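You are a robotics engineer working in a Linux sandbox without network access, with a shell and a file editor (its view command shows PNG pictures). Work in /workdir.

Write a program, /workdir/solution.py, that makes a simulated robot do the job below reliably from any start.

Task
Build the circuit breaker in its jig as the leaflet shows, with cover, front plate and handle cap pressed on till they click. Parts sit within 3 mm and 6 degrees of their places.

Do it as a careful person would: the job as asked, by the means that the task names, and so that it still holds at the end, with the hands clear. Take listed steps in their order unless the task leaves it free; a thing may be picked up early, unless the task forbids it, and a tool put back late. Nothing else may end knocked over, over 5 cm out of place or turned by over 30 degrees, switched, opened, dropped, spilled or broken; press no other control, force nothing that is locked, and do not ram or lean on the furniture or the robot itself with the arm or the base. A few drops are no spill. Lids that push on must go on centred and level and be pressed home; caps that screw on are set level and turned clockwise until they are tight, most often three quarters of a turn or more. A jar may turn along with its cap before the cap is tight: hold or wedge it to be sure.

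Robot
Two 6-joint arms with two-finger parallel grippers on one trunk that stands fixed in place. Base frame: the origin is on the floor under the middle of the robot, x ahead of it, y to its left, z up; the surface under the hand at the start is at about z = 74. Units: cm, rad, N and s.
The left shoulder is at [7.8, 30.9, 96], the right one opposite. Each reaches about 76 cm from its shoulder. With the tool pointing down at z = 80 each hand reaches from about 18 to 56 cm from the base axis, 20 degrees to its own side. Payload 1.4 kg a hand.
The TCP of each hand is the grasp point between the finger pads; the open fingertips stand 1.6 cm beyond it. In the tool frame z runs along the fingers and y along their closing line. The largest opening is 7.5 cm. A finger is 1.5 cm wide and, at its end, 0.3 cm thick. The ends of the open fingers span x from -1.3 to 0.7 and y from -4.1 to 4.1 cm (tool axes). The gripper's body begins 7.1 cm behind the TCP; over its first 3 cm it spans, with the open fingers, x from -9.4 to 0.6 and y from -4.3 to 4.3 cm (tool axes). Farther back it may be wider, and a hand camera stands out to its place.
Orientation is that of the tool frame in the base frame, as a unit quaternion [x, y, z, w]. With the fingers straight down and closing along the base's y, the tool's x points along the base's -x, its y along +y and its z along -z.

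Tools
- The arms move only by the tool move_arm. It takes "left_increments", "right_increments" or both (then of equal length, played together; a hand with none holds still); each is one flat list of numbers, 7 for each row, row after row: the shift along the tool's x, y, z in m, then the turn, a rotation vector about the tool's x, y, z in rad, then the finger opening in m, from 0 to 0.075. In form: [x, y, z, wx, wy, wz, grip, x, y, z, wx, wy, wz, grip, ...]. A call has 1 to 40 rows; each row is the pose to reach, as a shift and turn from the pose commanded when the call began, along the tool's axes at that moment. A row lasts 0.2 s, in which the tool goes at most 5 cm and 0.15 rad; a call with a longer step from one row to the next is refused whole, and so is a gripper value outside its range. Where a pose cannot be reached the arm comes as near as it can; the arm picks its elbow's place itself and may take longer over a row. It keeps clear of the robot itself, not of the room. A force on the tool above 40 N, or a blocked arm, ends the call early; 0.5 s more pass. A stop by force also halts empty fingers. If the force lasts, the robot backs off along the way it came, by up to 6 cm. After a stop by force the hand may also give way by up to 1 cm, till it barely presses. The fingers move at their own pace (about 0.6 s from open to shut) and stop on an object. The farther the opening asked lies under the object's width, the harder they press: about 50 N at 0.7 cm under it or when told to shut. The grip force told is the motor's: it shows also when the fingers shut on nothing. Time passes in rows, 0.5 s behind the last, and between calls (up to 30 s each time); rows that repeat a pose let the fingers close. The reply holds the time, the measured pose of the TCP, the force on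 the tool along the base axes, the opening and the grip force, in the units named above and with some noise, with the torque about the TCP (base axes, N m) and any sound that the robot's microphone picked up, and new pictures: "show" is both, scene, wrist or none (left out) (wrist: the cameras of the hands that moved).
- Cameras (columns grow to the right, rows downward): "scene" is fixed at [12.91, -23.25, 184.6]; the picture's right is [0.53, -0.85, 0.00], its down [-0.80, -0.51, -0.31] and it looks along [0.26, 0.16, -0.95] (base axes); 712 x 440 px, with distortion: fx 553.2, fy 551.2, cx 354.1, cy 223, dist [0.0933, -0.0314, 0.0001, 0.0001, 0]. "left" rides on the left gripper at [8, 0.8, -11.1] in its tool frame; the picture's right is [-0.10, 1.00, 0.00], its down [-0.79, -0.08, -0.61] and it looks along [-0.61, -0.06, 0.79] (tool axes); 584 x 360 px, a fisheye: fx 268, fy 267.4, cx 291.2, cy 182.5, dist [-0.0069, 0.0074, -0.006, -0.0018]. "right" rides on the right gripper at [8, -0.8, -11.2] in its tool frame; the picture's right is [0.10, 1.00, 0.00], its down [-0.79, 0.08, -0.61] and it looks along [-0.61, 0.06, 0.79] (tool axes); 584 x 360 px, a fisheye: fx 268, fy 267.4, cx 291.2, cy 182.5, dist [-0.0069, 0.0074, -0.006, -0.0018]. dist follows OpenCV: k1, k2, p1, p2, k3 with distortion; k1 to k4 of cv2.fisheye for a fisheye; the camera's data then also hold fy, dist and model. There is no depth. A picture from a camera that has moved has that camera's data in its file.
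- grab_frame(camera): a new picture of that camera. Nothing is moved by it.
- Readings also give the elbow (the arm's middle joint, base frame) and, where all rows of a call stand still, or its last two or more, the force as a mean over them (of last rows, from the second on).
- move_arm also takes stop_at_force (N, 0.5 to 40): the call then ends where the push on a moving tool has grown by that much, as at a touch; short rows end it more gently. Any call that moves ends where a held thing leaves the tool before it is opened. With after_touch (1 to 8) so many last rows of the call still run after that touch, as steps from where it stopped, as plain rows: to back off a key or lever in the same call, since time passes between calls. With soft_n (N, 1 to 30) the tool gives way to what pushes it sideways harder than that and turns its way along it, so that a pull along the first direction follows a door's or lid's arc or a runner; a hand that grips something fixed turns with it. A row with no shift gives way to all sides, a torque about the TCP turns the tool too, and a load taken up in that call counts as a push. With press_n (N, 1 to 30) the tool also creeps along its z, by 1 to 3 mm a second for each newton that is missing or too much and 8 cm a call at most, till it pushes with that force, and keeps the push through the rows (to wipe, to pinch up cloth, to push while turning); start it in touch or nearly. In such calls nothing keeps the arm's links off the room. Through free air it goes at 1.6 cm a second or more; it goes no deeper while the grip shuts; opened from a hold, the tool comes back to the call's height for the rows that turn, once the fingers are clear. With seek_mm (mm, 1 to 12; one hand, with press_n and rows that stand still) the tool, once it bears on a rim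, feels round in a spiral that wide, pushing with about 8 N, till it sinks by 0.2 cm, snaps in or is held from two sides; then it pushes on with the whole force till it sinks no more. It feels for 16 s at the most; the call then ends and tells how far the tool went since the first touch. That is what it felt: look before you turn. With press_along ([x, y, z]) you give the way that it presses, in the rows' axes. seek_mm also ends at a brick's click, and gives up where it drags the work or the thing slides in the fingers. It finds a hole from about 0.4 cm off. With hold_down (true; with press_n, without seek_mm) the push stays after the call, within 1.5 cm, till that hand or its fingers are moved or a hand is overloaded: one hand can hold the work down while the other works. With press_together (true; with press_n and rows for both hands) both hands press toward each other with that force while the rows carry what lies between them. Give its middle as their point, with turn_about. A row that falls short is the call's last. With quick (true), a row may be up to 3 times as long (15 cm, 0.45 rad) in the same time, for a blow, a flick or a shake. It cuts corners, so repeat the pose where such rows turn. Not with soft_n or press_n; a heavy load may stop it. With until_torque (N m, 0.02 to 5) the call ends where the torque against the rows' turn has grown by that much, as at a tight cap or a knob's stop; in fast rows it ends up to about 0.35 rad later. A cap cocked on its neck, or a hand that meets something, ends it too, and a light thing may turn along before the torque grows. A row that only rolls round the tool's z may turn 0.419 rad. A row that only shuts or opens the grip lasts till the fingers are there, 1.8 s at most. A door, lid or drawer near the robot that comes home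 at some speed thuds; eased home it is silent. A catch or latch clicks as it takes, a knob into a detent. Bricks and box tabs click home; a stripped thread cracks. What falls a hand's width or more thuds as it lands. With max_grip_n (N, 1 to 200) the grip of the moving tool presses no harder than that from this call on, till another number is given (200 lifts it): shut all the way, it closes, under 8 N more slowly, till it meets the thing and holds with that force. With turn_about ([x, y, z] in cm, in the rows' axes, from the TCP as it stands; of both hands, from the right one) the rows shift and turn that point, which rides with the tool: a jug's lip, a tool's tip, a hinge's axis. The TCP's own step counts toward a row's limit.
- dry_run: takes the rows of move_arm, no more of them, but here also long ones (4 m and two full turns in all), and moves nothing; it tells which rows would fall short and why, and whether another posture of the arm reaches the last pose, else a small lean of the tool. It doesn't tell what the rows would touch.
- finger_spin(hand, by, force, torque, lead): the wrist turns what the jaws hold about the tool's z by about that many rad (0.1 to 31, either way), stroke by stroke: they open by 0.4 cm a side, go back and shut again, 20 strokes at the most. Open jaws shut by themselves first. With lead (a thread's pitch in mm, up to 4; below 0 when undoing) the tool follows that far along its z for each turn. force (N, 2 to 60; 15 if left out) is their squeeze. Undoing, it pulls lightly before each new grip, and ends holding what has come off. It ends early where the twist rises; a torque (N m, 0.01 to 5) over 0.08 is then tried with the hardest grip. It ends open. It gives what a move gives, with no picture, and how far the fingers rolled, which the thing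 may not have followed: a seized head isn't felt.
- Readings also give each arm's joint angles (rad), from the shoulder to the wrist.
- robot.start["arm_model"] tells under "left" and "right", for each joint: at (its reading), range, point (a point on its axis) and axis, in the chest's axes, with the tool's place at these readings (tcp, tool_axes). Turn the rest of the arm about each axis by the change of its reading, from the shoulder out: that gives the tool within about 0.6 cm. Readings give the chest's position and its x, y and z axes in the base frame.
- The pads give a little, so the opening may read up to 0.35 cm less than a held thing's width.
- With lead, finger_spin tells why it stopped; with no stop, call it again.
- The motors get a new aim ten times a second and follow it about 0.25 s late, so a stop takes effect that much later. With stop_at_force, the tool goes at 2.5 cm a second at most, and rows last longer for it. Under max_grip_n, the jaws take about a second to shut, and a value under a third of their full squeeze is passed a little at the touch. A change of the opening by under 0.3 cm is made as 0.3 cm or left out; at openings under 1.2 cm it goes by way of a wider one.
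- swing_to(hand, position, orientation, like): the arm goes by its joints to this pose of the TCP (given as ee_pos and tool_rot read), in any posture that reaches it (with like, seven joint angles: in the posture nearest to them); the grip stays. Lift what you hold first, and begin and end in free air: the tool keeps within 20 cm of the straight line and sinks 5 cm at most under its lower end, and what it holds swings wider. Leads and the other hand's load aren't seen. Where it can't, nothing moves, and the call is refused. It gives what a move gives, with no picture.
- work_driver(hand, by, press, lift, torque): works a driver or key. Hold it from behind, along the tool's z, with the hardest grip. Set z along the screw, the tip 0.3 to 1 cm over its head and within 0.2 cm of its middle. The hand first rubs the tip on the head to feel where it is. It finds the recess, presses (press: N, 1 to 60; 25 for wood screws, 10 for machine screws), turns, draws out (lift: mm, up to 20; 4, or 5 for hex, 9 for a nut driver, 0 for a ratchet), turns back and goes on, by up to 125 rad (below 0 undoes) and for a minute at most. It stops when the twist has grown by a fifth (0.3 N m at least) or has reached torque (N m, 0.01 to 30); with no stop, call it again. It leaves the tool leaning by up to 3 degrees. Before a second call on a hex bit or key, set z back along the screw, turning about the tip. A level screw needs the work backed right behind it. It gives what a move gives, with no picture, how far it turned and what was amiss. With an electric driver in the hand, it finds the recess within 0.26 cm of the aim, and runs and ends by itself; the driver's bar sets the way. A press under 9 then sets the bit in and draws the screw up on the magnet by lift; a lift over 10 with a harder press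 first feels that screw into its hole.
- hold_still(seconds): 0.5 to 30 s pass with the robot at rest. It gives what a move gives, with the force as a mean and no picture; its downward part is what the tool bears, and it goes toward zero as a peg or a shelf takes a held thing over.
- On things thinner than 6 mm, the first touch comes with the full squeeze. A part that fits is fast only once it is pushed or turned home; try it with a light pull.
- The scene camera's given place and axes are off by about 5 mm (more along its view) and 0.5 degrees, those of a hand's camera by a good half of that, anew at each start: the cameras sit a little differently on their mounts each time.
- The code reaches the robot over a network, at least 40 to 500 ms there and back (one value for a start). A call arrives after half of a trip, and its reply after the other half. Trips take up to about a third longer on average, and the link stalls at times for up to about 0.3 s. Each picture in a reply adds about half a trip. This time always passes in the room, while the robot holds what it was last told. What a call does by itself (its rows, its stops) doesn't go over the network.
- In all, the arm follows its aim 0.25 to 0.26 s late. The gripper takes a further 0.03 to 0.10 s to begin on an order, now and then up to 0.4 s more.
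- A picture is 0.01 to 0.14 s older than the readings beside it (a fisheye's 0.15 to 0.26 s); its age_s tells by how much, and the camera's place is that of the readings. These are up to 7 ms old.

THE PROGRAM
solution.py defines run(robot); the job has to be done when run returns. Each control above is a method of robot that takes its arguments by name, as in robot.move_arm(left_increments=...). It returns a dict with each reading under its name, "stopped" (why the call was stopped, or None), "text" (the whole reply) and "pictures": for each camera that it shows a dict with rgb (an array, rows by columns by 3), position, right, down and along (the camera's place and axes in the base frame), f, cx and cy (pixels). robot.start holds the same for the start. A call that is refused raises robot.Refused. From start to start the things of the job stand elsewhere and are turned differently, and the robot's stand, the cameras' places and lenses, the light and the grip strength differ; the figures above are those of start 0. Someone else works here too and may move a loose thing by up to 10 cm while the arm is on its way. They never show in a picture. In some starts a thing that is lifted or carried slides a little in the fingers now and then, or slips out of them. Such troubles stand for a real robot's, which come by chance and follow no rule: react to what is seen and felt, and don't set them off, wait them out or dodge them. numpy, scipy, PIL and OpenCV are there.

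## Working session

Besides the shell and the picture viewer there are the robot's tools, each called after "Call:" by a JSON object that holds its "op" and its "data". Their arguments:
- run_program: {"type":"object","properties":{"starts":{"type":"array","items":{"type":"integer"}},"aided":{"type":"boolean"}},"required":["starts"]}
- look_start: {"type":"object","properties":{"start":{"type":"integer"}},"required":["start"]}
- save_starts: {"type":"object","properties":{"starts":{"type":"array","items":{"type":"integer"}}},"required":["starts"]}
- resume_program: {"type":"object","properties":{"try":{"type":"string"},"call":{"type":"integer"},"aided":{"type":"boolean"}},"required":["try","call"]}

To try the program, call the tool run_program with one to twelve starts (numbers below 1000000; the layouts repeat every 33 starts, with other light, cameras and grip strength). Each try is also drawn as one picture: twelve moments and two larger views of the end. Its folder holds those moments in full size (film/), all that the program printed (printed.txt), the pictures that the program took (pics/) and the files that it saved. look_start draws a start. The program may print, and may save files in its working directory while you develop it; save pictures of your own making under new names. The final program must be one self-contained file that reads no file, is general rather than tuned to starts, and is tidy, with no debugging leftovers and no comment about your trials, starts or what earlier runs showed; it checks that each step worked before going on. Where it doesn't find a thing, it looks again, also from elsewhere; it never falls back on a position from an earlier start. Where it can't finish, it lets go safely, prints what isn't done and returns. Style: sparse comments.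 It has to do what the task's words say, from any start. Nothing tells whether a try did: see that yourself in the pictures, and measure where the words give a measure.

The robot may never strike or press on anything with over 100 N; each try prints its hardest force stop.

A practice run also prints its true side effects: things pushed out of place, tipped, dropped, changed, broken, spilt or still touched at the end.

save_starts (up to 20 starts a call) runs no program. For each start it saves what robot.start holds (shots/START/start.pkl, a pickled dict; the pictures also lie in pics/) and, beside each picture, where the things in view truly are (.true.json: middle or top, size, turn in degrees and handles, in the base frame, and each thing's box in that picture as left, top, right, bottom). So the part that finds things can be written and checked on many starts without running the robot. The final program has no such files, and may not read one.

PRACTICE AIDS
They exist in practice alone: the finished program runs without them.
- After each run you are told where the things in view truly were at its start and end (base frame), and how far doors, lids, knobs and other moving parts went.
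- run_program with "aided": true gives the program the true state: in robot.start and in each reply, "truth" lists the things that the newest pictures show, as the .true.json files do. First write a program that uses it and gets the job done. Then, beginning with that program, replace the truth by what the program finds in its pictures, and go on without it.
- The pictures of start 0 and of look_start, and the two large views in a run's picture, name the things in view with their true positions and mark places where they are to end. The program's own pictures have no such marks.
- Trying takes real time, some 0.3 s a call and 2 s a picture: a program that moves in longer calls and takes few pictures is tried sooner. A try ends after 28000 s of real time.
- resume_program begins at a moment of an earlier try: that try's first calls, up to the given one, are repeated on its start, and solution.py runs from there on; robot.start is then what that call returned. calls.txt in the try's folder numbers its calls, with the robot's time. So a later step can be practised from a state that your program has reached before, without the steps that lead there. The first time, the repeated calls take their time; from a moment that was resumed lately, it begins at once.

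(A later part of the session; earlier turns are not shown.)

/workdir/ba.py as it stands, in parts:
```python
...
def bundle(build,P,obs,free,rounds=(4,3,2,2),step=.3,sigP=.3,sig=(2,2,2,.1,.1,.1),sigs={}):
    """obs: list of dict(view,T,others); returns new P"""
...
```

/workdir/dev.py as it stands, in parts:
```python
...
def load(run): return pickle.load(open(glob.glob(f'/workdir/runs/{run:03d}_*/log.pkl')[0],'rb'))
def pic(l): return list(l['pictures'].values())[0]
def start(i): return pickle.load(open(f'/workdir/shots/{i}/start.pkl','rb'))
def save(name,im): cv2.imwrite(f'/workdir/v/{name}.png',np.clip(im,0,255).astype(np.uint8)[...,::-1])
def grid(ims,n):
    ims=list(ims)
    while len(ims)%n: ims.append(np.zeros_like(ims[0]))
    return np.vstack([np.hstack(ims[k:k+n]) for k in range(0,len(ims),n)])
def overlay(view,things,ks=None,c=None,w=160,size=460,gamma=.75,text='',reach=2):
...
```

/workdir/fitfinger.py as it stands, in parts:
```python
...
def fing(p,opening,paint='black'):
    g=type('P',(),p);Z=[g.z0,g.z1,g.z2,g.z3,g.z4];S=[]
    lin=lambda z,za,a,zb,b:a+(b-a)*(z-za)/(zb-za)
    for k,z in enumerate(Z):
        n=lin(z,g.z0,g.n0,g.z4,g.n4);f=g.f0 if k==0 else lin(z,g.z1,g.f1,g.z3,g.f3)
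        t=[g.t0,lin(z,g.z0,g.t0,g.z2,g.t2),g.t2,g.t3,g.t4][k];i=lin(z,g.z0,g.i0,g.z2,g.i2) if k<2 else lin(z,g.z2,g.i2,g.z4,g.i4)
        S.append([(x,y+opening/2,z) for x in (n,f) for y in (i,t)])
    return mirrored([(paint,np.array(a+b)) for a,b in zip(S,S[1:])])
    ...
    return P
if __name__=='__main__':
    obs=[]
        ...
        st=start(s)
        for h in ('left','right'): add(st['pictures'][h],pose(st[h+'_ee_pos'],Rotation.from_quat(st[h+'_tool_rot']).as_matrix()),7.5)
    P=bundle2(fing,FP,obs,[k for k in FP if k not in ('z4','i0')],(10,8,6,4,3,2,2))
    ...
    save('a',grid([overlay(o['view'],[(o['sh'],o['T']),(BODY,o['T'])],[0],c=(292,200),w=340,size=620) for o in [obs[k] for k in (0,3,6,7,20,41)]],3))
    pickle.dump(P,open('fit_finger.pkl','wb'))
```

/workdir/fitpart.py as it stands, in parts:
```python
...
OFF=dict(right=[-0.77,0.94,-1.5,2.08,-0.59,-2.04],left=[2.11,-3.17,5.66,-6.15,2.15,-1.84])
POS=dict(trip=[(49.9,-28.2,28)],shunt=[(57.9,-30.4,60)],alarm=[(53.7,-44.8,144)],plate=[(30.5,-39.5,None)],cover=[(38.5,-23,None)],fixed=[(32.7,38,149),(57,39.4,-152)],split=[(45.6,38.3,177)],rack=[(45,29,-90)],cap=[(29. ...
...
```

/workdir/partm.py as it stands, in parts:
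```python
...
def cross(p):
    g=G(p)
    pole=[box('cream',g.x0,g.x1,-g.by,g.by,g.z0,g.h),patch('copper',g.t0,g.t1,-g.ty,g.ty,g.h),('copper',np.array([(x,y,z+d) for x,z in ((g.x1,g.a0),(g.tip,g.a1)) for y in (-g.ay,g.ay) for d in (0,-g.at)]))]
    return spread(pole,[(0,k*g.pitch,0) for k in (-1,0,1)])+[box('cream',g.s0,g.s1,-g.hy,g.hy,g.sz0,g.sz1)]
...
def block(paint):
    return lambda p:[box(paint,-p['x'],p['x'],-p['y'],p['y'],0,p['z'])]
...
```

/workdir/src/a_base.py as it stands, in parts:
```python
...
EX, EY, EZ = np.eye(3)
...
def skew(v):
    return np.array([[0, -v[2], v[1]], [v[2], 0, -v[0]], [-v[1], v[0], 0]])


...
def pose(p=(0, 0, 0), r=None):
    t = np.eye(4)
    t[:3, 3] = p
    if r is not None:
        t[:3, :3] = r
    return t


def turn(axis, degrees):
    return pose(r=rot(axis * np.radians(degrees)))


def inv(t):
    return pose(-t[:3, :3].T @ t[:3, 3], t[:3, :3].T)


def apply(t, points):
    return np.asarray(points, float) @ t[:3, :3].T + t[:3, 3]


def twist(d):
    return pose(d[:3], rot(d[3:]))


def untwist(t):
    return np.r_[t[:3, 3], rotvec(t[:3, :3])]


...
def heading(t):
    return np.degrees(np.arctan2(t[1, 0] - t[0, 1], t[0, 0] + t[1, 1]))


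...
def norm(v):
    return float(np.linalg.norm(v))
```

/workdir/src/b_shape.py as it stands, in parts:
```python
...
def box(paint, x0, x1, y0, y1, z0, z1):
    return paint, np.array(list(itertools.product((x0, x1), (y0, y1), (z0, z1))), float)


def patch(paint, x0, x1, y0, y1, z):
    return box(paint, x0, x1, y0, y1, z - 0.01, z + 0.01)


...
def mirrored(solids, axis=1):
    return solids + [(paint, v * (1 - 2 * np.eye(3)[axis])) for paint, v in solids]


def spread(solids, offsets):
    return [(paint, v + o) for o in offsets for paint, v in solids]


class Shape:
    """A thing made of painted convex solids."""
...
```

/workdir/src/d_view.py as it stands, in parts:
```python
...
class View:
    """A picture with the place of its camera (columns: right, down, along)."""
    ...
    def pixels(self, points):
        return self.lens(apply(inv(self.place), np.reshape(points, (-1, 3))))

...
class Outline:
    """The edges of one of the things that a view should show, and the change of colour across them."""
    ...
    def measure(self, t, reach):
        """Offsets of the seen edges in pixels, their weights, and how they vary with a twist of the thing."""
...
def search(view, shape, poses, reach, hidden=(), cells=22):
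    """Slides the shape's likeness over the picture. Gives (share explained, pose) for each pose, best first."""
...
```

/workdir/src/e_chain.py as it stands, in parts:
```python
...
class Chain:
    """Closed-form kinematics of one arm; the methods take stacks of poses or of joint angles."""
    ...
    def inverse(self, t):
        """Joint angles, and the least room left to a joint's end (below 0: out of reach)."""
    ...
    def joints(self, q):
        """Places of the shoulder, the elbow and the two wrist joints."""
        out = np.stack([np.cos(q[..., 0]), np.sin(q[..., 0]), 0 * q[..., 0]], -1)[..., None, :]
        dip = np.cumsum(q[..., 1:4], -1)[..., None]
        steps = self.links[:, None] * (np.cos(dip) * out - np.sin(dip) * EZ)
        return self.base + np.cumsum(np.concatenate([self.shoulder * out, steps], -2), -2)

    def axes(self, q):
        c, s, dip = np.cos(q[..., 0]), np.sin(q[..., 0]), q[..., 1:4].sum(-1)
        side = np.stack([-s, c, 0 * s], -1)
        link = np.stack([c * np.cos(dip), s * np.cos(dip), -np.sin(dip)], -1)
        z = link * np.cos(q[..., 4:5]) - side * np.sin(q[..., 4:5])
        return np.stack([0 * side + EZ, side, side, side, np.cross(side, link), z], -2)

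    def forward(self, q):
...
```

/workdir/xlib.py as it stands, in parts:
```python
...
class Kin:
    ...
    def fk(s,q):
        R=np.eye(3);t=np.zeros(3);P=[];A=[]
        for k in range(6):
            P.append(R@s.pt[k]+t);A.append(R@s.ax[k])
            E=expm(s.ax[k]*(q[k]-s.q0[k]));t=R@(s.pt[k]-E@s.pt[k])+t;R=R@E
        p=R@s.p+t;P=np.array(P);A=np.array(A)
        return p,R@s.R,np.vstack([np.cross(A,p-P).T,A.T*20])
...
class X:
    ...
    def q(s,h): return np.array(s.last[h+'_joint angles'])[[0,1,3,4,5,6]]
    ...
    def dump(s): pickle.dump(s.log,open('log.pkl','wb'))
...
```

View /workdir/v/a.png

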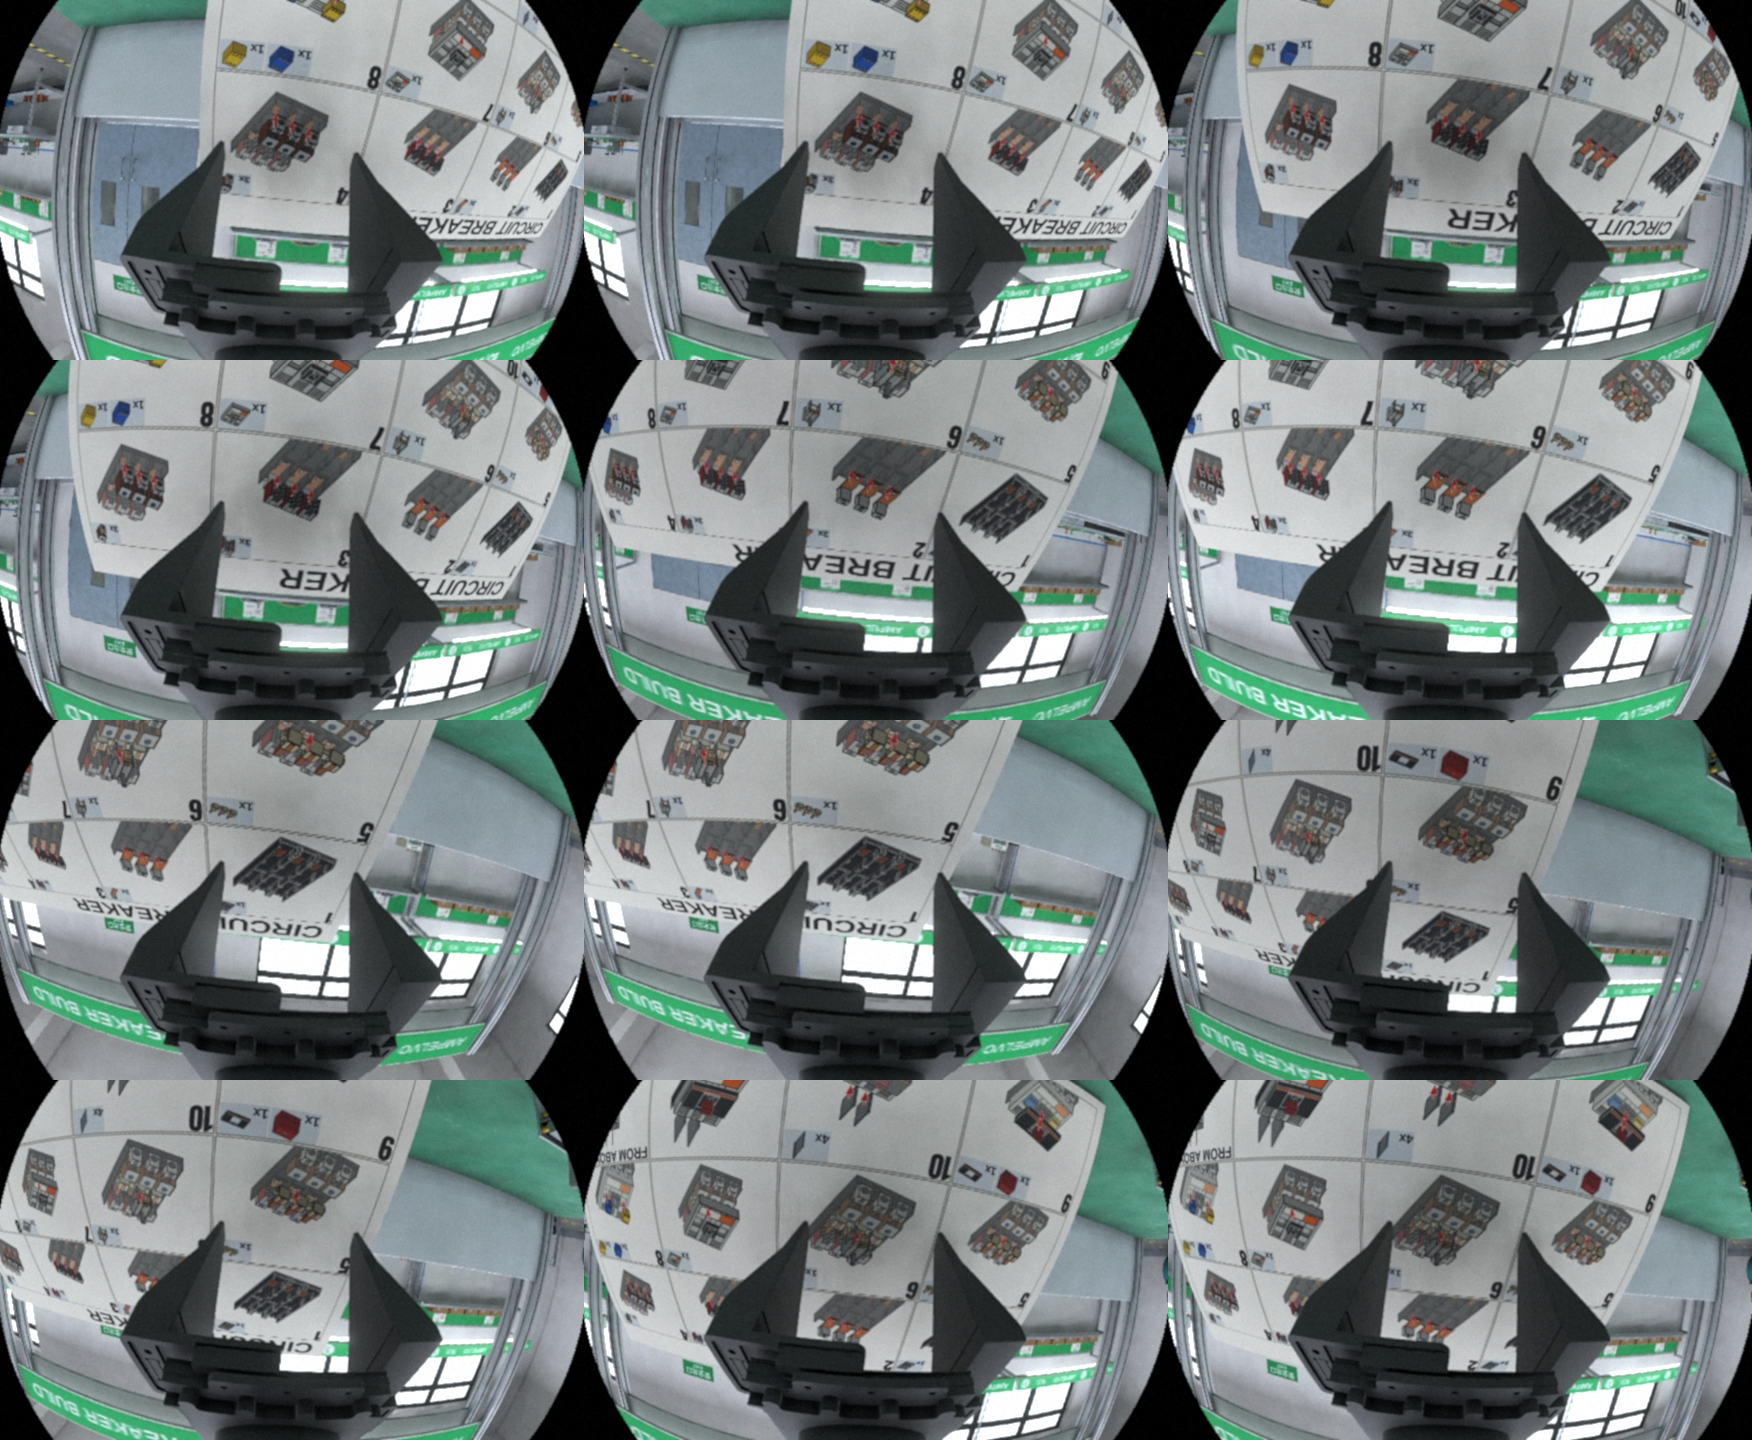

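```bash
cd /workdir && python3 - <<'E'
from dev import *
L=load(5);ims=[]
for k in (10,12,14,22,20,18):
    im=(pic(L[k])['rgb'].astype(float)+pic(L[k+1])['rgb'])/2
    im=cv2.resize(im[65:205,220:360][::-1,::-1],None,fx=4.5,fy=4.5,interpolation=cv2.INTER_LANCZOS4)
    im=im+1.*(im-cv2.GaussianBlur(im,(0,0),5))
    ims.append(np.clip(im/200,0,1)**.8*255)
save('a',grid(ims,3))
E
```

```text
(no output)
```

View /workdir/v/a.png

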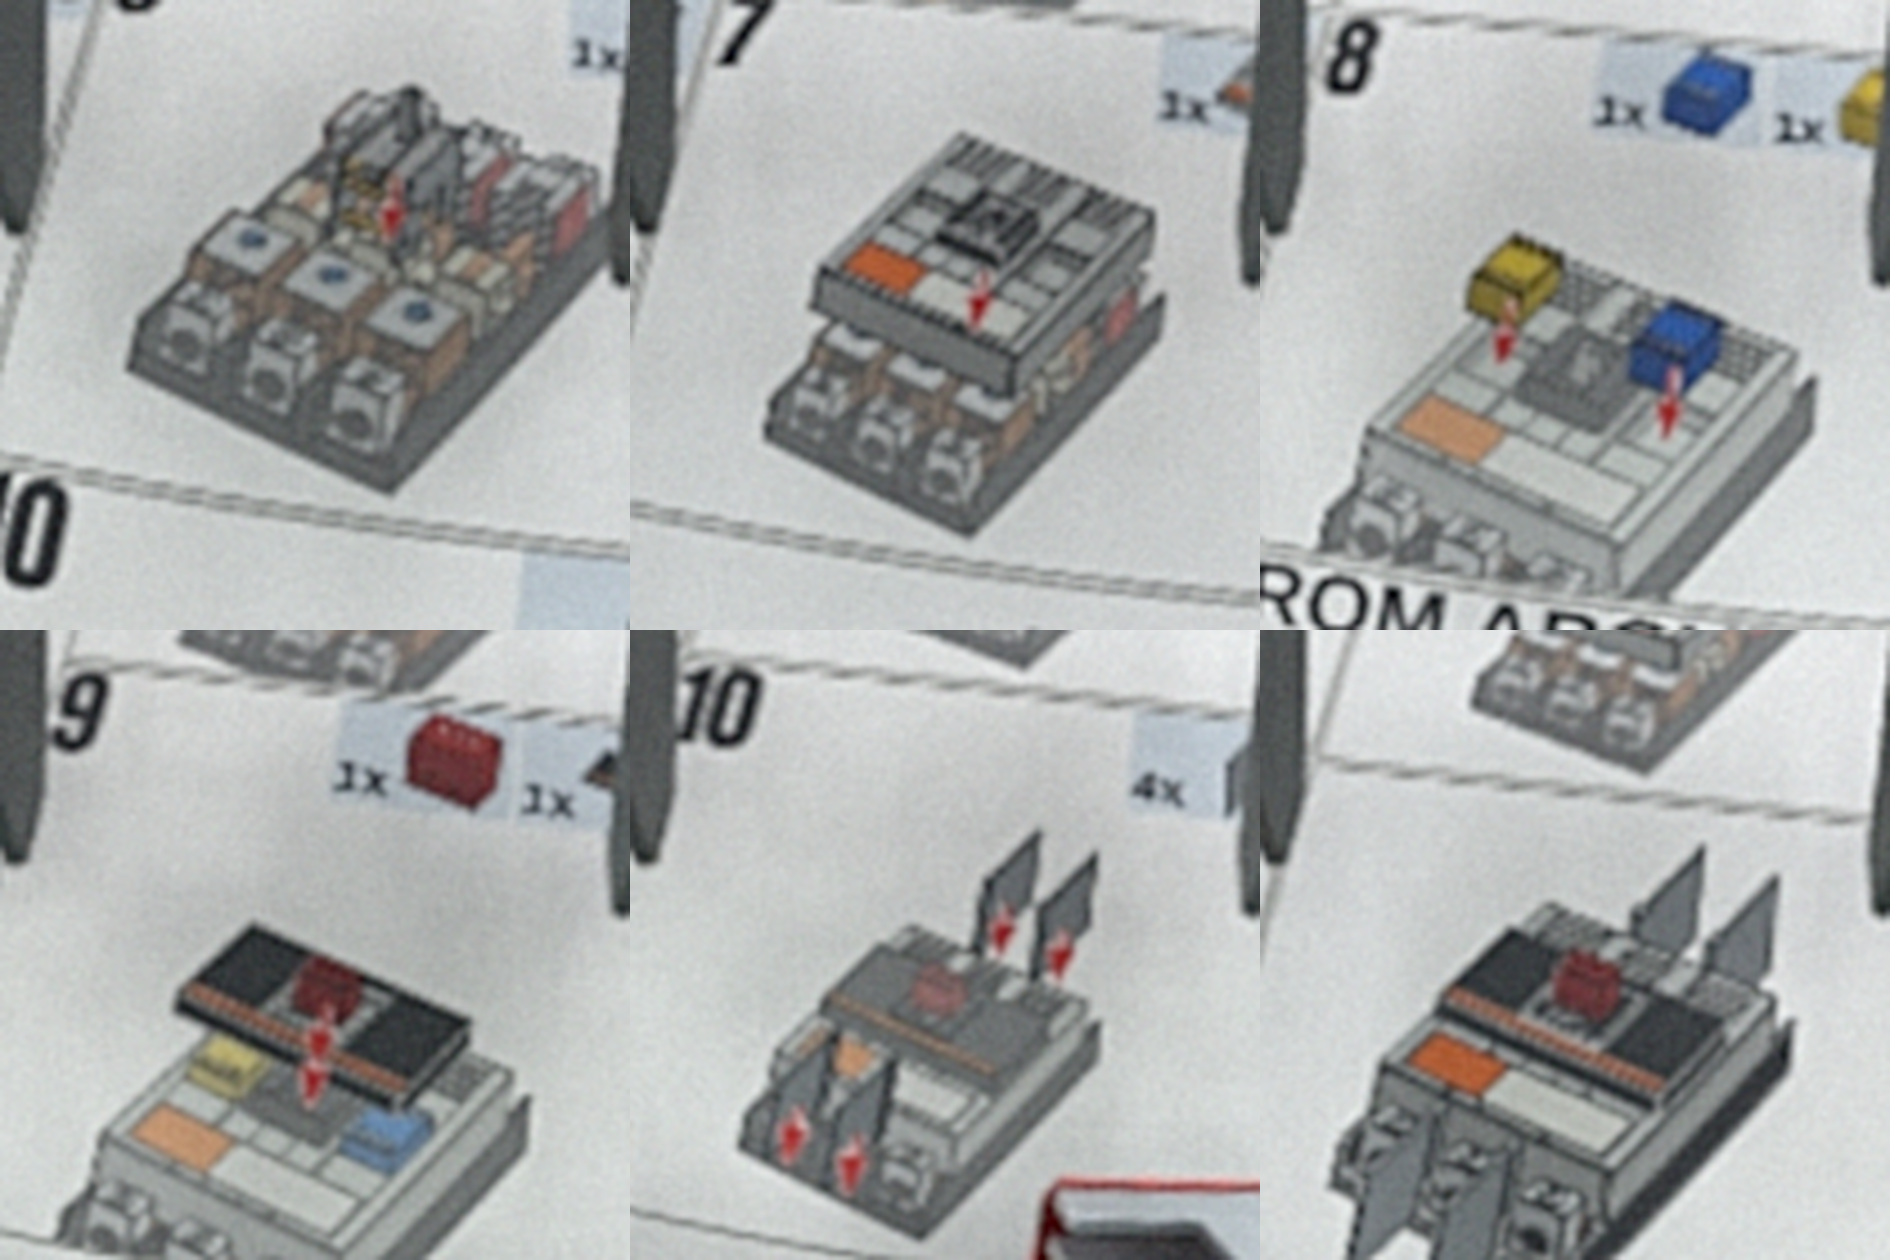

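```bash
cd /workdir && python3 - <<'E'
from dev import *
from fitpart import *
ims=[]
for n,zc,w in (('alarm',1.1,5.5),('shunt',1.1,5.5),('cap',.6,4.5),('toggle',3.5,9.5),('rack',3,14)):
    R=[]
    for l in L:
        if l['tag']!=n: continue
        h=list(l['pictures'])[0];v=View(pic(l));K=Kin(st,h);q=l['q'][h]
        v.place=pose(*K.fk(q+np.radians(OFF[h]))[:2])@inv(pose(*K.fk(q)[:2]))@v.told
        c=np.array([*POS[n][0][:2],74+zc]);uv=v.pixels(c)[0];ww=w*268/norm(c-v.place[:3,3]);s=230/ww
        im=cv2.warpAffine(pic(l)['rgb'],np.array([[-s,0,uv[0]*s+115],[0,-s,uv[1]*s+115]]),(230,230),flags=cv2.INTER_LANCZOS4)
        R.append(im)
    ims+=[R[int(k)] for k in np.linspace(0,len(R)-1,8)]
save('a',grid(ims,8))
E
```

```text
(no output)
```

View /workdir/v/a.png

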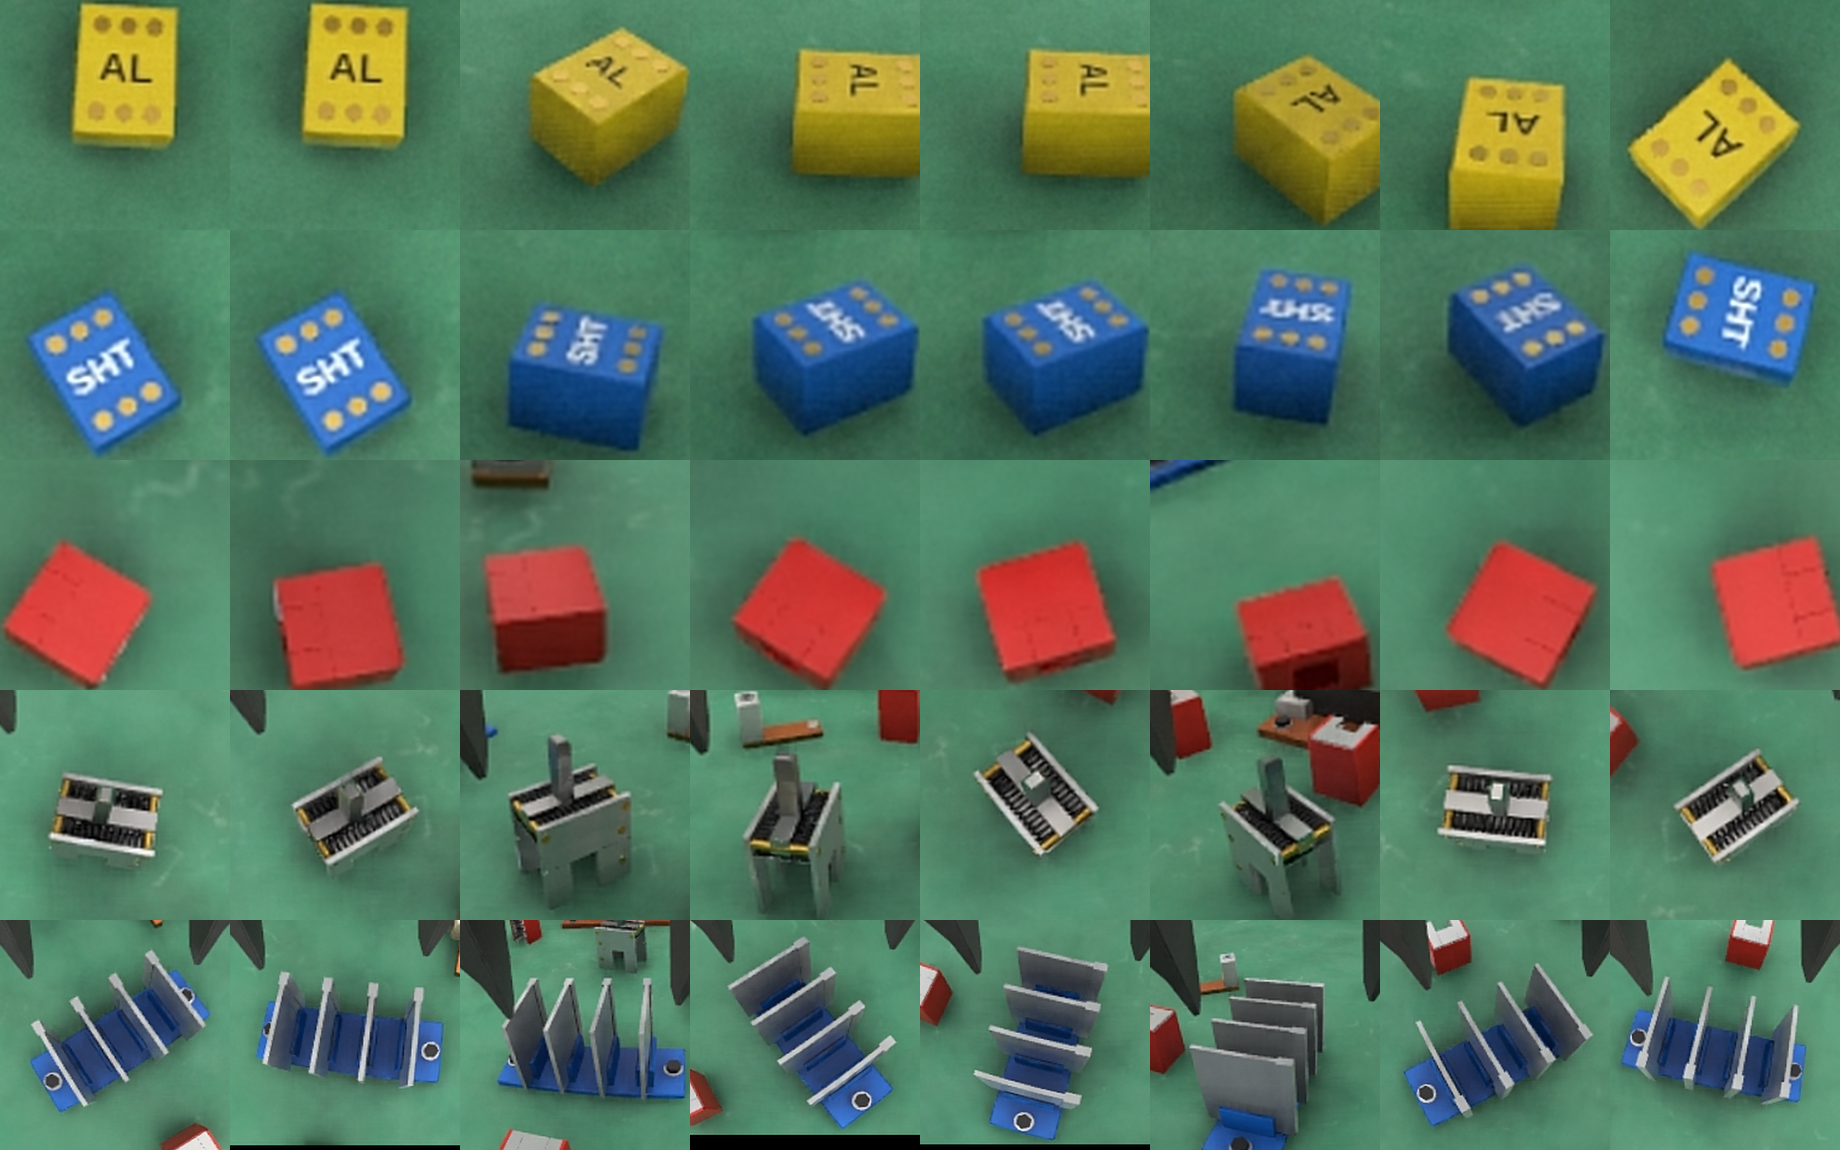

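```bash
cd /workdir && cat > slam0.py <<'E'
from partm import *
from fitfinger import fing,bundle2
FPP=pickle.load(open('fit_finger.pkl','rb'));FPP['z1']=FPP['z0']-.02
def finv(t):
    r=np.swapaxes(t[...,:3,:3],-1,-2);o=np.zeros(t.shape);o[...,:3,:3]=r;o[...,:3,3]=-(r@t[...,:3,3:])[...,0];o[...,3,3]=1;return o
def funtwist(t):
    return np.concatenate([t[...,:3,3],Rotation.from_matrix(t[...,:3,:3]).as_rotvec()],-1)
def loads(ch,q):
    J=ch.joints(q);A=ch.axes(q);T=ch.forward(q);hand=T[...,:3,3]+T[...,:3,:3]@np.array([-4.,0,-12])
    lever=lambda j,p:np.cross(A[...,j,:],p-J[...,min(j-1,3),:])[...,2]/40
    z=0*q[...,0]
    return np.stack([z,(lever(1,hand)+.8*lever(1,J[...,2,:])+lever(1,J[...,1,:]))/2,lever(2,hand)+.5*lever(2,J[...,2,:]),lever(3,hand),lever(4,hand),z],-1)
def truetool(ch,q,x,ld=None):
    ld=loads(ch,q) if ld is None else ld
    qq=q+x[:6]+ld*x[6:12]
    T=ch.forward(qq)
    if len(x)>24:
        J=ch.joints(qq);A=ch.axes(qq)
        # extra bends: twist of upper arm, forearm about their own length, and side bends
        for k,(j,sel) in enumerate([(0,0),(0,1),(1,0),(1,1),(2,0),(2,1)]):
            d=J[...,j+1,:]-J[...,j,:];d/=np.linalg.norm(d,axis=-1,keepdims=True)
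            ax=d if sel==0 else np.cross(d,A[...,1,:]);R=Rotation.from_rotvec(ax*x[24+k]).as_matrix()
            T=T.copy();T[...,:3,3]=(R@(T[...,:3,3]-J[...,j,:])[...,None])[...,0]+J[...,j,:];T[...,:3,:3]=R@T[...,:3,:3]
        for j in range(3):
            d=J[...,j+1,:]-J[...,j,:];T[...,:3,3]+=d*x[30+j]
    return pose(ch.base)@twist(x[12:18])@pose(-ch.base)@T
def mounts(st): return {h:inv(pose(st[h+'_ee_pos'],Rotation.from_quat(st[h+'_tool_rot']).as_matrix()))@View(st['pictures'][h]).told for h in ('left','right')}
E
cat > fit2.py <<'E'
from slam0 import *
from scipy.optimize import least_squares
st=start(37);CH={h:Chain(st,h) for h in ('left','right')};MT=mounts(st)
FING={'left':twist(np.r_[-.27,.015,.59,np.radians([-.27,.15,.03])]),'right':twist(np.r_[.26,-.185,-.35,np.radians([.37,.02,0])])}
MO={h:inv(FING[h])@MT[h] for h in MT}
PJ,oj=pickle.load(open('jigfit.pkl','rb'))
S=[]
def add(n,o,W,P,b):
    sh=Shape(b(P),.2);ol=Outline(o['view'],[(sh,o['T'])]+o['others'],0);off,w,J=ol.measure(o['T'],2)
    w=w/(1+(off/.5)**2)**2;H=J.T@(w[:,None]*J)/.5**2
    M=inv(o['view'].place)@o['T'];q=CH[o['h']].inverse(o['view'].told@inv(MT[o['h']]))[0]
    A=np.eye(6);R=M[:3,:3].T;A[:3,:3]=R;A[3:,3:]=R;A[:3,3:]=-R@skew(M[:3,3]-(0,0,12))
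    C=np.linalg.inv(H+np.eye(6)*1e-3)+A@np.diag(np.r_[[.05]*3,[.002]*3]**2)@A.T
    S.append(dict(n=n,h=o['h'],q=q,M=M,W=W,Lw=np.linalg.cholesky(np.linalg.inv(C)).T))
for o in oj: add('jig',o,pose((45,-5,74)),PJ,jig)
from fitpart import POS
for n in ('fixed','split','trip','cross','toggle'):
    P,obs=pickle.load(open(f'fit_{n}.pkl','rb'))
    for o in obs: add(n,o,o['world'],P,M[n][0])
pickle.dump(S,open('sight.pkl','wb'))
E
python3 fit2.py; cat > fit3.py <<'E'
from slam0 import *
from scipy.optimize import least_squares
st=start(37);CH={h:Chain(st,h) for h in ('left','right')};MT=mounts(st)
FING={'left':twist(np.r_[-.27,.015,.59,np.radians([-.27,.15,.03])]),'right':twist(np.r_[.26,-.185,-.35,np.radians([.37,.02,0])])}
MO={h:inv(FING[h])@MT[h] for h in MT}
S=pickle.load(open('sight.pkl','rb'))
keys=sorted({(s['n'],*s['W'][:2,3]) for s in S})
def fit(off=.05,sag=.02,bt=1.,br=.01,bend=1e-6,ln=1e-6,lm=.05,verbose=True):
  X={}
  for h in CH:
    O=[s for s in S if s['h']==h];q=np.array([s['q'] for s in O]);ld=loads(CH[h],q)
    W=np.array([s['W'] for s in O]);Mi=finv(np.array([s['M'] for s in O]));Lw=np.array([s['Lw'] for s in O]);idx=[keys.index((s['n'],*s['W'][:2,3])) for s in O]
    sig=np.r_[[off]*6,[sag]*6,[bt]*3,[br]*3,[.05]*3,[.004]*3,[bend]*6,[ln]*3,[lm,lm,.01]*len(keys)]
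    def res(u,raw=False):
        x=u*sig;lmk=np.array([twist(np.r_[a,b,0,0,0,c]) for a,b,c in x[33:].reshape(-1,3)])
        C=truetool(CH[h],q,x[:33],ld)@MO[h]@twist(x[18:24])
        d=funtwist(Mi@finv(C)@W@lmk[idx])
        if raw: return d
        r=(Lw@d[...,None])[...,0];n=np.linalg.norm(r,axis=1,keepdims=True)
        return np.r_[(r/np.sqrt(1+n/6)).ravel(),u]
    r=least_squares(res,np.zeros(len(sig)));x=r.x*sig;d=res(r.x,True);X[h]=x[:33]
    if verbose: print(h,'cost',round(r.cost,1),len(O),'jig rms',d[[s['n']=='jig' for s in O]].std(0)*np.r_[1,1,1,[57.3]*3],'parts',np.median(np.abs(d[[s['n']!='jig' for s in O]]),0)*np.r_[1,1,1,[57.3]*3],'\n   off',np.degrees(x[:6]).round(1),'sag',np.degrees(x[6:12]).round(1),'base',x[12:15].round(2),np.degrees(x[15:18]).round(2),'mnt',x[18:21].round(2),np.degrees(x[21:24]).round(2),'bend',np.degrees(x[24:30]).round(2),x[30:33].round(3))
  return X
if __name__=='__main__':
  for kw in (dict(bt=1e-6,br=1e-6),dict(br=1e-6),dict(),dict(bt=1e-6,br=1e-6,bend=.02),dict(bt=1e-6,br=.01,bend=.02,ln=.01),dict(bend=.02,ln=.01)):
    print(kw);fit(**kw)
E
python3 fit3.py
```

```text
{'bt': 1e-06, 'br': 1e-06}
left cost 872.5 59 jig rms [0.128 0.18  0.063 0.187 0.215 0.159] parts [0.13  0.095 0.2   0.332 0.613 0.268] 
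   off [-1.4 -4.5  4.8 -5.1 -1.7  2.9] sag [ 0.  -1.6  0.8  0.4 -5.5 -0. ] base [-0. -0. -0.] [ 0. -0.  0.] mnt [ 0.01  0.1  -0.05] [-0.32  0.11  0.04] bend [ 0.  0.  0. -0.  0.  0.] [-0. -0.  0.]
right cost 302.0 36 jig rms [0.086 0.094 0.068 0.205 0.142 0.171] parts [0.174 0.079 0.25  0.579 0.477 0.353] 
   off [-0.5  1.1 -2.   2.  -0.6 -1.4] sag [-0.   0.4 -1.  -2.3  0.6 -0. ] base [0. 0. 0.] [-0. -0.  0.] mnt [ 0.03 -0.03 -0.02] [-0.13 -0.06 -0.22] bend [-0. -0. -0.  0.  0.  0.] [ 0.  0. -0.]
{'br': 1e-06}
left cost 405.3 59 jig rms [0.109 0.084 0.048 0.204 0.116 0.14 ] parts [0.063 0.083 0.17  0.436 0.448 0.235] 
   off [-0.7 -2.1  2.  -3.5 -1.7  3.1] sag [ 0.  -1.1  1.8 -3.3  0.3 -0. ] base [-1.43 -0.28 -0.21] [-0.  0. -0.] mnt [0.01 0.03 0.02] [-0.2   0.05  0.04] bend [ 0.  0.  0. -0.  0. -0.] [-0. -0. -0.]
right cost 207.3 36 jig rms [0.055 0.061 0.074 0.181 0.139 0.173] parts [0.145 0.025 0.223 0.671 0.37  0.355] 
   off [-0.1 -1.7  0.7  1.3 -0.6 -1.6] sag [ 0.  -0.4 -1.  -1.2 -1.7 -0. ] base [ 1.04  0.07 -0.23] [ 0.  0. -0.] mnt [ 0.03 -0.02 -0.03] [-0.16 -0.04 -0.2 ] bend [-0. -0. -0.  0.  0.  0.] [-0. -0.  0.]
{}
left cost 336.4 59 jig rms [0.11  0.094 0.047 0.208 0.116 0.148] parts [0.058 0.089 0.099 0.446 0.549 0.243] 
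   off [-0.7 -1.   1.3 -3.5 -1.8  3.1] sag [ 0.  -1.   1.4 -3.3 -1.2 -0. ] base [-1.51 -0.16 -0.2 ] [-0.48 -0.72 -0.03] mnt [0.   0.02 0.03] [-0.26  0.05  0.06] bend [ 0.  0.  0. -0.  0. -0.] [ 0.  0. -0.]
right cost 171.0 36 jig rms [0.059 0.068 0.055 0.189 0.135 0.133] parts [0.127 0.03  0.156 0.399 0.48  0.222] 
   off [-0.3 -1.9  0.9  1.6 -1.1 -1.5] sag [-0.  -0.4 -0.5 -2.  -1.3 -0. ] base [ 0.97  0.18 -0.4 ] [-0.58 -0.15 -0.01] mnt [ 0.03 -0.01 -0.04] [-0.16 -0.07 -0.21] bend [ 0. -0. -0.  0.  0.  0.] [-0. -0.  0.]
{'bt': 1e-06, 'br': 1e-06, 'bend': 0.02}
left cost 856.6 59 jig rms [0.123 0.184 0.068 0.197 0.218 0.158] parts [0.128 0.098 0.203 0.318 0.595 0.289] 
   off [-1.9 -4.6  4.8 -5.1 -1.7  2.8] sag [ 0.  -1.6  0.7  0.4 -5.5 -0. ] base [-0. -0. -0.] [-0.  0. -0.] mnt [ 0.02  0.1  -0.06] [-0.31  0.13  0.02] bend [ 0.73  0.2  -0.14  0.04  0.25 -0.21] [-0. -0.  0.]
right cost 286.3 36 jig rms [0.081 0.094 0.069 0.203 0.127 0.143] parts [0.146 0.089 0.258 0.558 0.468 0.317] 
   off [-0.6  1.1 -2.   2.  -0.5 -1.7] sag [ 0.   0.4 -1.  -2.2  0.7  0. ] base [ 0.  0. -0.] [-0. -0.  0.] mnt [ 0.03 -0.03 -0.02] [-0.13 -0.05 -0.23] bend [-0.22  0.04 -0.46  0.22  0.45  0.63] [ 0.  0. -0.]
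{'bt': 1e-06, 'br': 0.01, 'bend': 0.02, 'ln': 0.01}
left cost 631.5 59 jig rms [0.109 0.14  0.08  0.213 0.152 0.146] parts [0.082 0.101 0.15  0.25  0.509 0.31 ] 
   off [-1.7 -3.6  3.9 -4.5 -2.9  3.2] sag [ 0.  -1.4  1.9 -3.1 -3.8 -0. ] base [-0.  0. -0.] [-0.31  0.69 -0.07] mnt [ 0.01  0.21 -0.1 ] [-0.27  0.05  0.03] bend [ 0.91  0.06  0.09 -0.07  0.06 -1.31] [-0.016 -0.022 -0.002]
right cost 213.2 36 jig rms [0.08  0.067 0.057 0.23  0.12  0.136] parts [0.106 0.068 0.175 0.212 0.369 0.225] 
   off [-0.7  0.8 -1.1  1.4 -2.  -1.5] sag [ 0.   0.4 -1.5 -1.4 -0.6  0. ] base [ 0. -0.  0.] [-0.42 -0.68 -0.03] mnt [ 0.03 -0.12  0.05] [-0.14 -0.1  -0.22] bend [ 0.13  0.02 -0.17  0.29  0.28 -0.69] [0.013 0.009 0.001]
{'bend': 0.02, 'ln': 0.01}
left cost 328.0 59 jig rms [0.107 0.082 0.048 0.205 0.133 0.128] parts [0.058 0.086 0.103 0.431 0.555 0.255] 
   off [-0.3 -1.4  1.1 -3.  -2.7  3.1] sag [ 0.  -1.   1.2 -2.7 -1.1 -0. ] base [-1.53 -0.12 -0.6 ] [-0.49 -0.62 -0.01] mnt [0.01 0.   0.05] [-0.24  0.06  0.04] bend [-0.   -0.21  0.22 -0.23  0.04 -1.17] [ 0.008 -0.003 -0.004]
right cost 163.7 36 jig rms [0.061 0.061 0.053 0.187 0.128 0.134] parts [0.109 0.055 0.149 0.408 0.416 0.22 ] 
   off [-0.3 -1.8  0.9  1.5 -1.6 -1.6] sag [ 0.  -0.3 -0.5 -2.  -1.2  0. ] base [ 1.    0.2  -0.36] [-0.62 -0.07 -0.01] mnt [ 0.03 -0.01 -0.05] [-0.15 -0.08 -0.21] bend [-0.04 -0.07 -0.16  0.23  0.24 -0.46] [-0.001 -0.002  0.002]
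```

```bash
cd /workdir && cat > fit4.py <<'E'
from fit3 import *
import fit3
if not os.path.exists('cal37.pkl'): pickle.dump(fit(verbose=False),open('cal37.pkl','wb'))
X=pickle.load(open('cal37.pkl','rb'));L8=load(8)
def calibrated(l):
    h=list(l['pictures'])[0];v=View(pic(l));q=CH[h].inverse(v.told@inv(MT[h]))[0];tool=truetool(CH[h],q,X[h]);v.place=tool@MO[h]@twist(X[h][18:24])
    return v,tool,h
F=Shape(fing(FPP,7.5,'finger')+[box('finger',-9.4,.8,-5,5,-11,-6.1)])
def level(T): return pose((*T[:2,3],74))@turn(EZ,heading(T))
def run(n,b,P,fix,W,rounds=((8,6),(5,4),(3,3),(2,2)),tag=None,sigP=.2):
    obs=[]
    for l in L8:
        if l['tag']==(tag or n):
            v,tool,h=calibrated(l)
            if norm(tool[:2,3]-W[:2,3])<22: obs.append(dict(view=v,T=W,T0=W,others=[(F,tool)]))
    for k,r in enumerate(rounds):
        for o in obs: o['T0']=W;o['sig']=(.3,.3,.15,.004,.004,.03) if k==0 else (.08,.08,.08,.003,.003,.004)
        P=bundle(b,P,obs,[a for a in P if a not in fix],rounds=r,step=.15,sigP=sigP if k else .02)
        d=np.array([untwist(inv(W)@o['T']) for o in obs]);W=level(W@twist(np.median(d,0)))
    print(n,'pose',W[:2,3],heading(W),'dz',np.median(d[:,2]),'sd',d.std(0))
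    for o in obs:o.pop('ol')
    sh=Shape(b(P),.2);RES[n]=(P,obs,W,sh)
    return [overlay(o['view'],[(sh,o['T'])]+o['others'],[0],w=sh.radius*2.1*268/norm(apply(o['T'],sh.centre)-o['view'].place[:3,3]),size=370) for o in [obs[int(k)] for k in np.linspace(0,len(obs)-1,5)]]
RES={}
def at(x,y,a): return pose((x,y,74))@turn(EZ,a)
def guess(n,sh,x,y,yaws):
    R=[]
    for l in L8:
        if l['tag']==n:
            v,tool,h=calibrated(l);s,T=search(v,sh,[at(x,y,a) for a in yaws],2.5,[(F,tool)])[0];e=v.place[:3,3];c=apply(T,sh.centre);c=e+(c-e)*(74+sh.centre[2]-e[2])/(c[2]-e[2])
            R.append((*(c-T[:3,:3]@sh.centre)[:2],heading(T)))
    return at(*np.median(R,0))
E
cat > fit5.py <<'E'
from fit4 import *
def cover(p):
    g=G(p)
    s=[box('white',-g.hx,g.p0,-g.hy,g.hy,g.z0,g.h),box('white',g.p1,g.hx,-g.hy,g.hy,g.z0,g.h),box('black',g.e0,g.i0,-g.ey,g.ey,g.h,g.top),box('black',g.i1,g.e1,-g.ey,g.ey,g.h,g.top),patch('orange',g.o0,g.o1,g.oa,g.ob,g.h)]
    s+=mirrored([box('white',g.p0,g.p1,g.po,g.hy,g.z0,g.h),box('white',g.p0,g.p1,g.iy,g.pi,g.z0,g.h),box('grey',g.p0,g.p1,g.pi,g.po,g.pz-.1,g.pz),box('black',g.i0,g.i1,g.iy,g.ey,g.h,g.top)])
    s+=spread([patch('hole',-g.vw,g.vw,-g.vy,g.vy,g.h)],[(g.v0+k*g.vd,j*g.pitch,0) for k in range(4) for j in (-1,0,1)])
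    return s
def plate(p):
    g=G(p)
    return mirrored([box('slate',g.x0,g.x1,g.wy,g.hy,g.h-g.t,g.h),box('slate',g.x0,g.x1,g.hy-g.t,g.hy,g.z0,g.h-g.t)])+[box('slate',g.x0,g.w0,-g.wy,g.wy,g.h-g.t,g.h),box('slate',g.w1,g.x1,-g.wy,g.wy,g.h-g.t,g.h),box('slate',g.x0,g.x0+g.t,-g.hy+g.t,g.hy-g.t,g.z0,g.h-g.t),box('slate',g.x1-g.t,g.x1,-g.hy+g.t,g.hy-g.t,g.z0,g.h-g.t),patch('orange',g.o0,g.o1,-g.oy,g.oy,g.h)]
ims=[]
P=dict(hx=6.3,hy=5.25,z0=.8,h=3.6,p0=-1.56,p1=1.56,po=4.56,pi=2.25,pz=2.4,e0=-1.78,e1=1.77,ey=1.68,i0=-1.21,i1=1.2,iy=.79,top=5.1,o0=-5.79,o1=-3.3,oa=1.37,ob=4.4,vw=.12,vy=1.09,v0=3.8,vd=.6,pitch=3.4)
ims+=run('cover',cover,P,(),guess('cover',Shape(cover(P)),38.5,-23,[-17]))
P=dict(x0=-2.72,x1=2.72,hy=5.1,h=1.38,wy=1.8,w0=-2.07,w1=1.88,o0=-2.72,o1=-2.08,oy=4.95,t=.25,z0=0.)
ims+=run('plate',plate,P,('x0','z0'),guess('plate',Shape(plate(P)),30.5,-39.5,[0]))
P=dict(M['rack'][1]);ims+=run('rack',rack,P,('rz',),at(45,29,0),sigP=.4)
P=dict(x=1.,y=1.,z=1.2);ims+=run('cap',block('red'),P,(),guess('cap',Shape(block('red')(P)),29.5,30,range(0,90,4)))
save('a',grid(ims,5));pickle.dump(RES,open('res5.pkl','wb'))
E
python3 fit5.py | grep -v ^reach
```

```text
hx=6.32, hy=5.27, z0=0.81, h=3.59, p0=-1.57, p1=1.57, po=4.57, pi=2.26, pz=2.41, e0=-1.78, e1=1.78, ey=1.68, i0=-1.21, i1=1.20, iy=0.79, top=5.11, o0=-5.82, o1=-3.31, oa=1.06, ob=4.42, vw=0.12, vy=1.09, v0=3.81, vd=0.60, pitch=3.41
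hx=6.34, hy=5.28, z0=0.86?, h=3.65?, p0=-1.58, p1=1.57, po=4.59, pi=2.26, pz=3.02?, e0=-1.79, e1=1.78, ey=1.69, i0=-1.22, i1=1.19, iy=0.79, top=5.15, o0=-5.84, o1=-3.33, oa=1.02, ob=4.43, vw=0.12, vy=1.10, v0=3.82, vd=0.60, pitch=3.42
hx=6.34, hy=5.29, z0=0.86?, h=3.65?, p0=-1.58, p1=1.56, po=4.59, pi=2.26, pz=3.64?, e0=-1.80, e1=1.78, ey=1.69, i0=-1.22, i1=1.19, iy=0.79, top=5.15, o0=-5.84, o1=-3.33, oa=1.02, ob=4.43, vw=0.12, vy=1.10, v0=3.82, vd=0.60, pitch=3.42
hx=6.34, hy=5.28, z0=0.88?, h=3.67?, p0=-1.58, p1=1.56, po=4.59, pi=2.26, pz=3.66?, e0=-1.80, e1=1.78, ey=1.69, i0=-1.23, i1=1.19, iy=0.79, top=5.18, o0=-5.83, o1=-3.33, oa=1.01, ob=4.43, vw=0.12, vy=1.10, v0=3.82, vd=0.60, pitch=3.42
cover pose [ 37.788 -20.929] -17.721836823171866 dz 0.019063097536928808 sd [0.072 0.103 0.068 0.003 0.003 0.002]
x1=2.68, hy=5.11, h=1.35, wy=1.89, w0=-2.07, w1=1.83, o0=-2.72, o1=-2.08, oy=4.95, t=0.19
x1=2.64, hy=4.82, h=1.37, wy=1.84, w0=-2.07, w1=1.76, o0=-2.72, o1=-2.09, oy=4.74?, t=-0.00
x1=2.64, hy=4.89, h=1.35, wy=1.82, w0=-2.06, w1=1.78, o0=-2.72, o1=-2.09, oy=4.79?, t=-0.01
x1=2.64, hy=4.87, h=1.35, wy=1.82, w0=-2.06, w1=1.77, o0=-2.72, o1=-2.09, oy=4.76?, t=-0.00
plate pose [ 30.287 -35.919] 0.8651515059090702 dz 0.06306787767820765 sd [0.099 0.186 0.089 0.002 0.002 0.004]
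rx=6.50, ry=2.20, bx=5.67, x0=-2.76, x1=-2.02, x2=2.73, bt=0.25, t=0.14, h=5.61, ci=0.23, co=0.53, c0=-1.60, c1=1.59, cz=2.01
rx=6.49, ry=2.20, bx=5.67, x0=-2.75, x1=-1.96, x2=2.73, bt=0.25, t=0.14, h=5.58, ci=0.24, co=0.54, c0=-1.60, c1=1.58, cz=2.02
rx=6.49, ry=2.20, bx=5.67, x0=-2.76, x1=-1.96, x2=2.73, bt=0.25, t=0.14, h=5.58, ci=0.24, co=0.55, c0=-1.59, c1=1.58, cz=2.01
rx=6.49, ry=2.20, bx=5.67, x0=-2.76, x1=-1.96, x2=2.74, bt=0.25, t=0.14, h=5.57, ci=0.24, co=0.56, c0=-1.59, c1=1.58, cz=2.00
rack pose [45.001 29.058] -0.019178726422950106 dz -0.06775031425797096 sd [0.012 0.06  0.04  0.001 0.002 0.002]
x=1.08, y=1.07, z=1.28
x=1.09, y=1.08, z=1.33
x=1.09, y=1.08, z=1.33
x=1.09, y=1.08, z=1.32
cap pose [29.458 30.054] 72.46169420448437 dz -0.018154328666717845 sd [0.064 0.032 0.035 0.    0.    0.   ]
```

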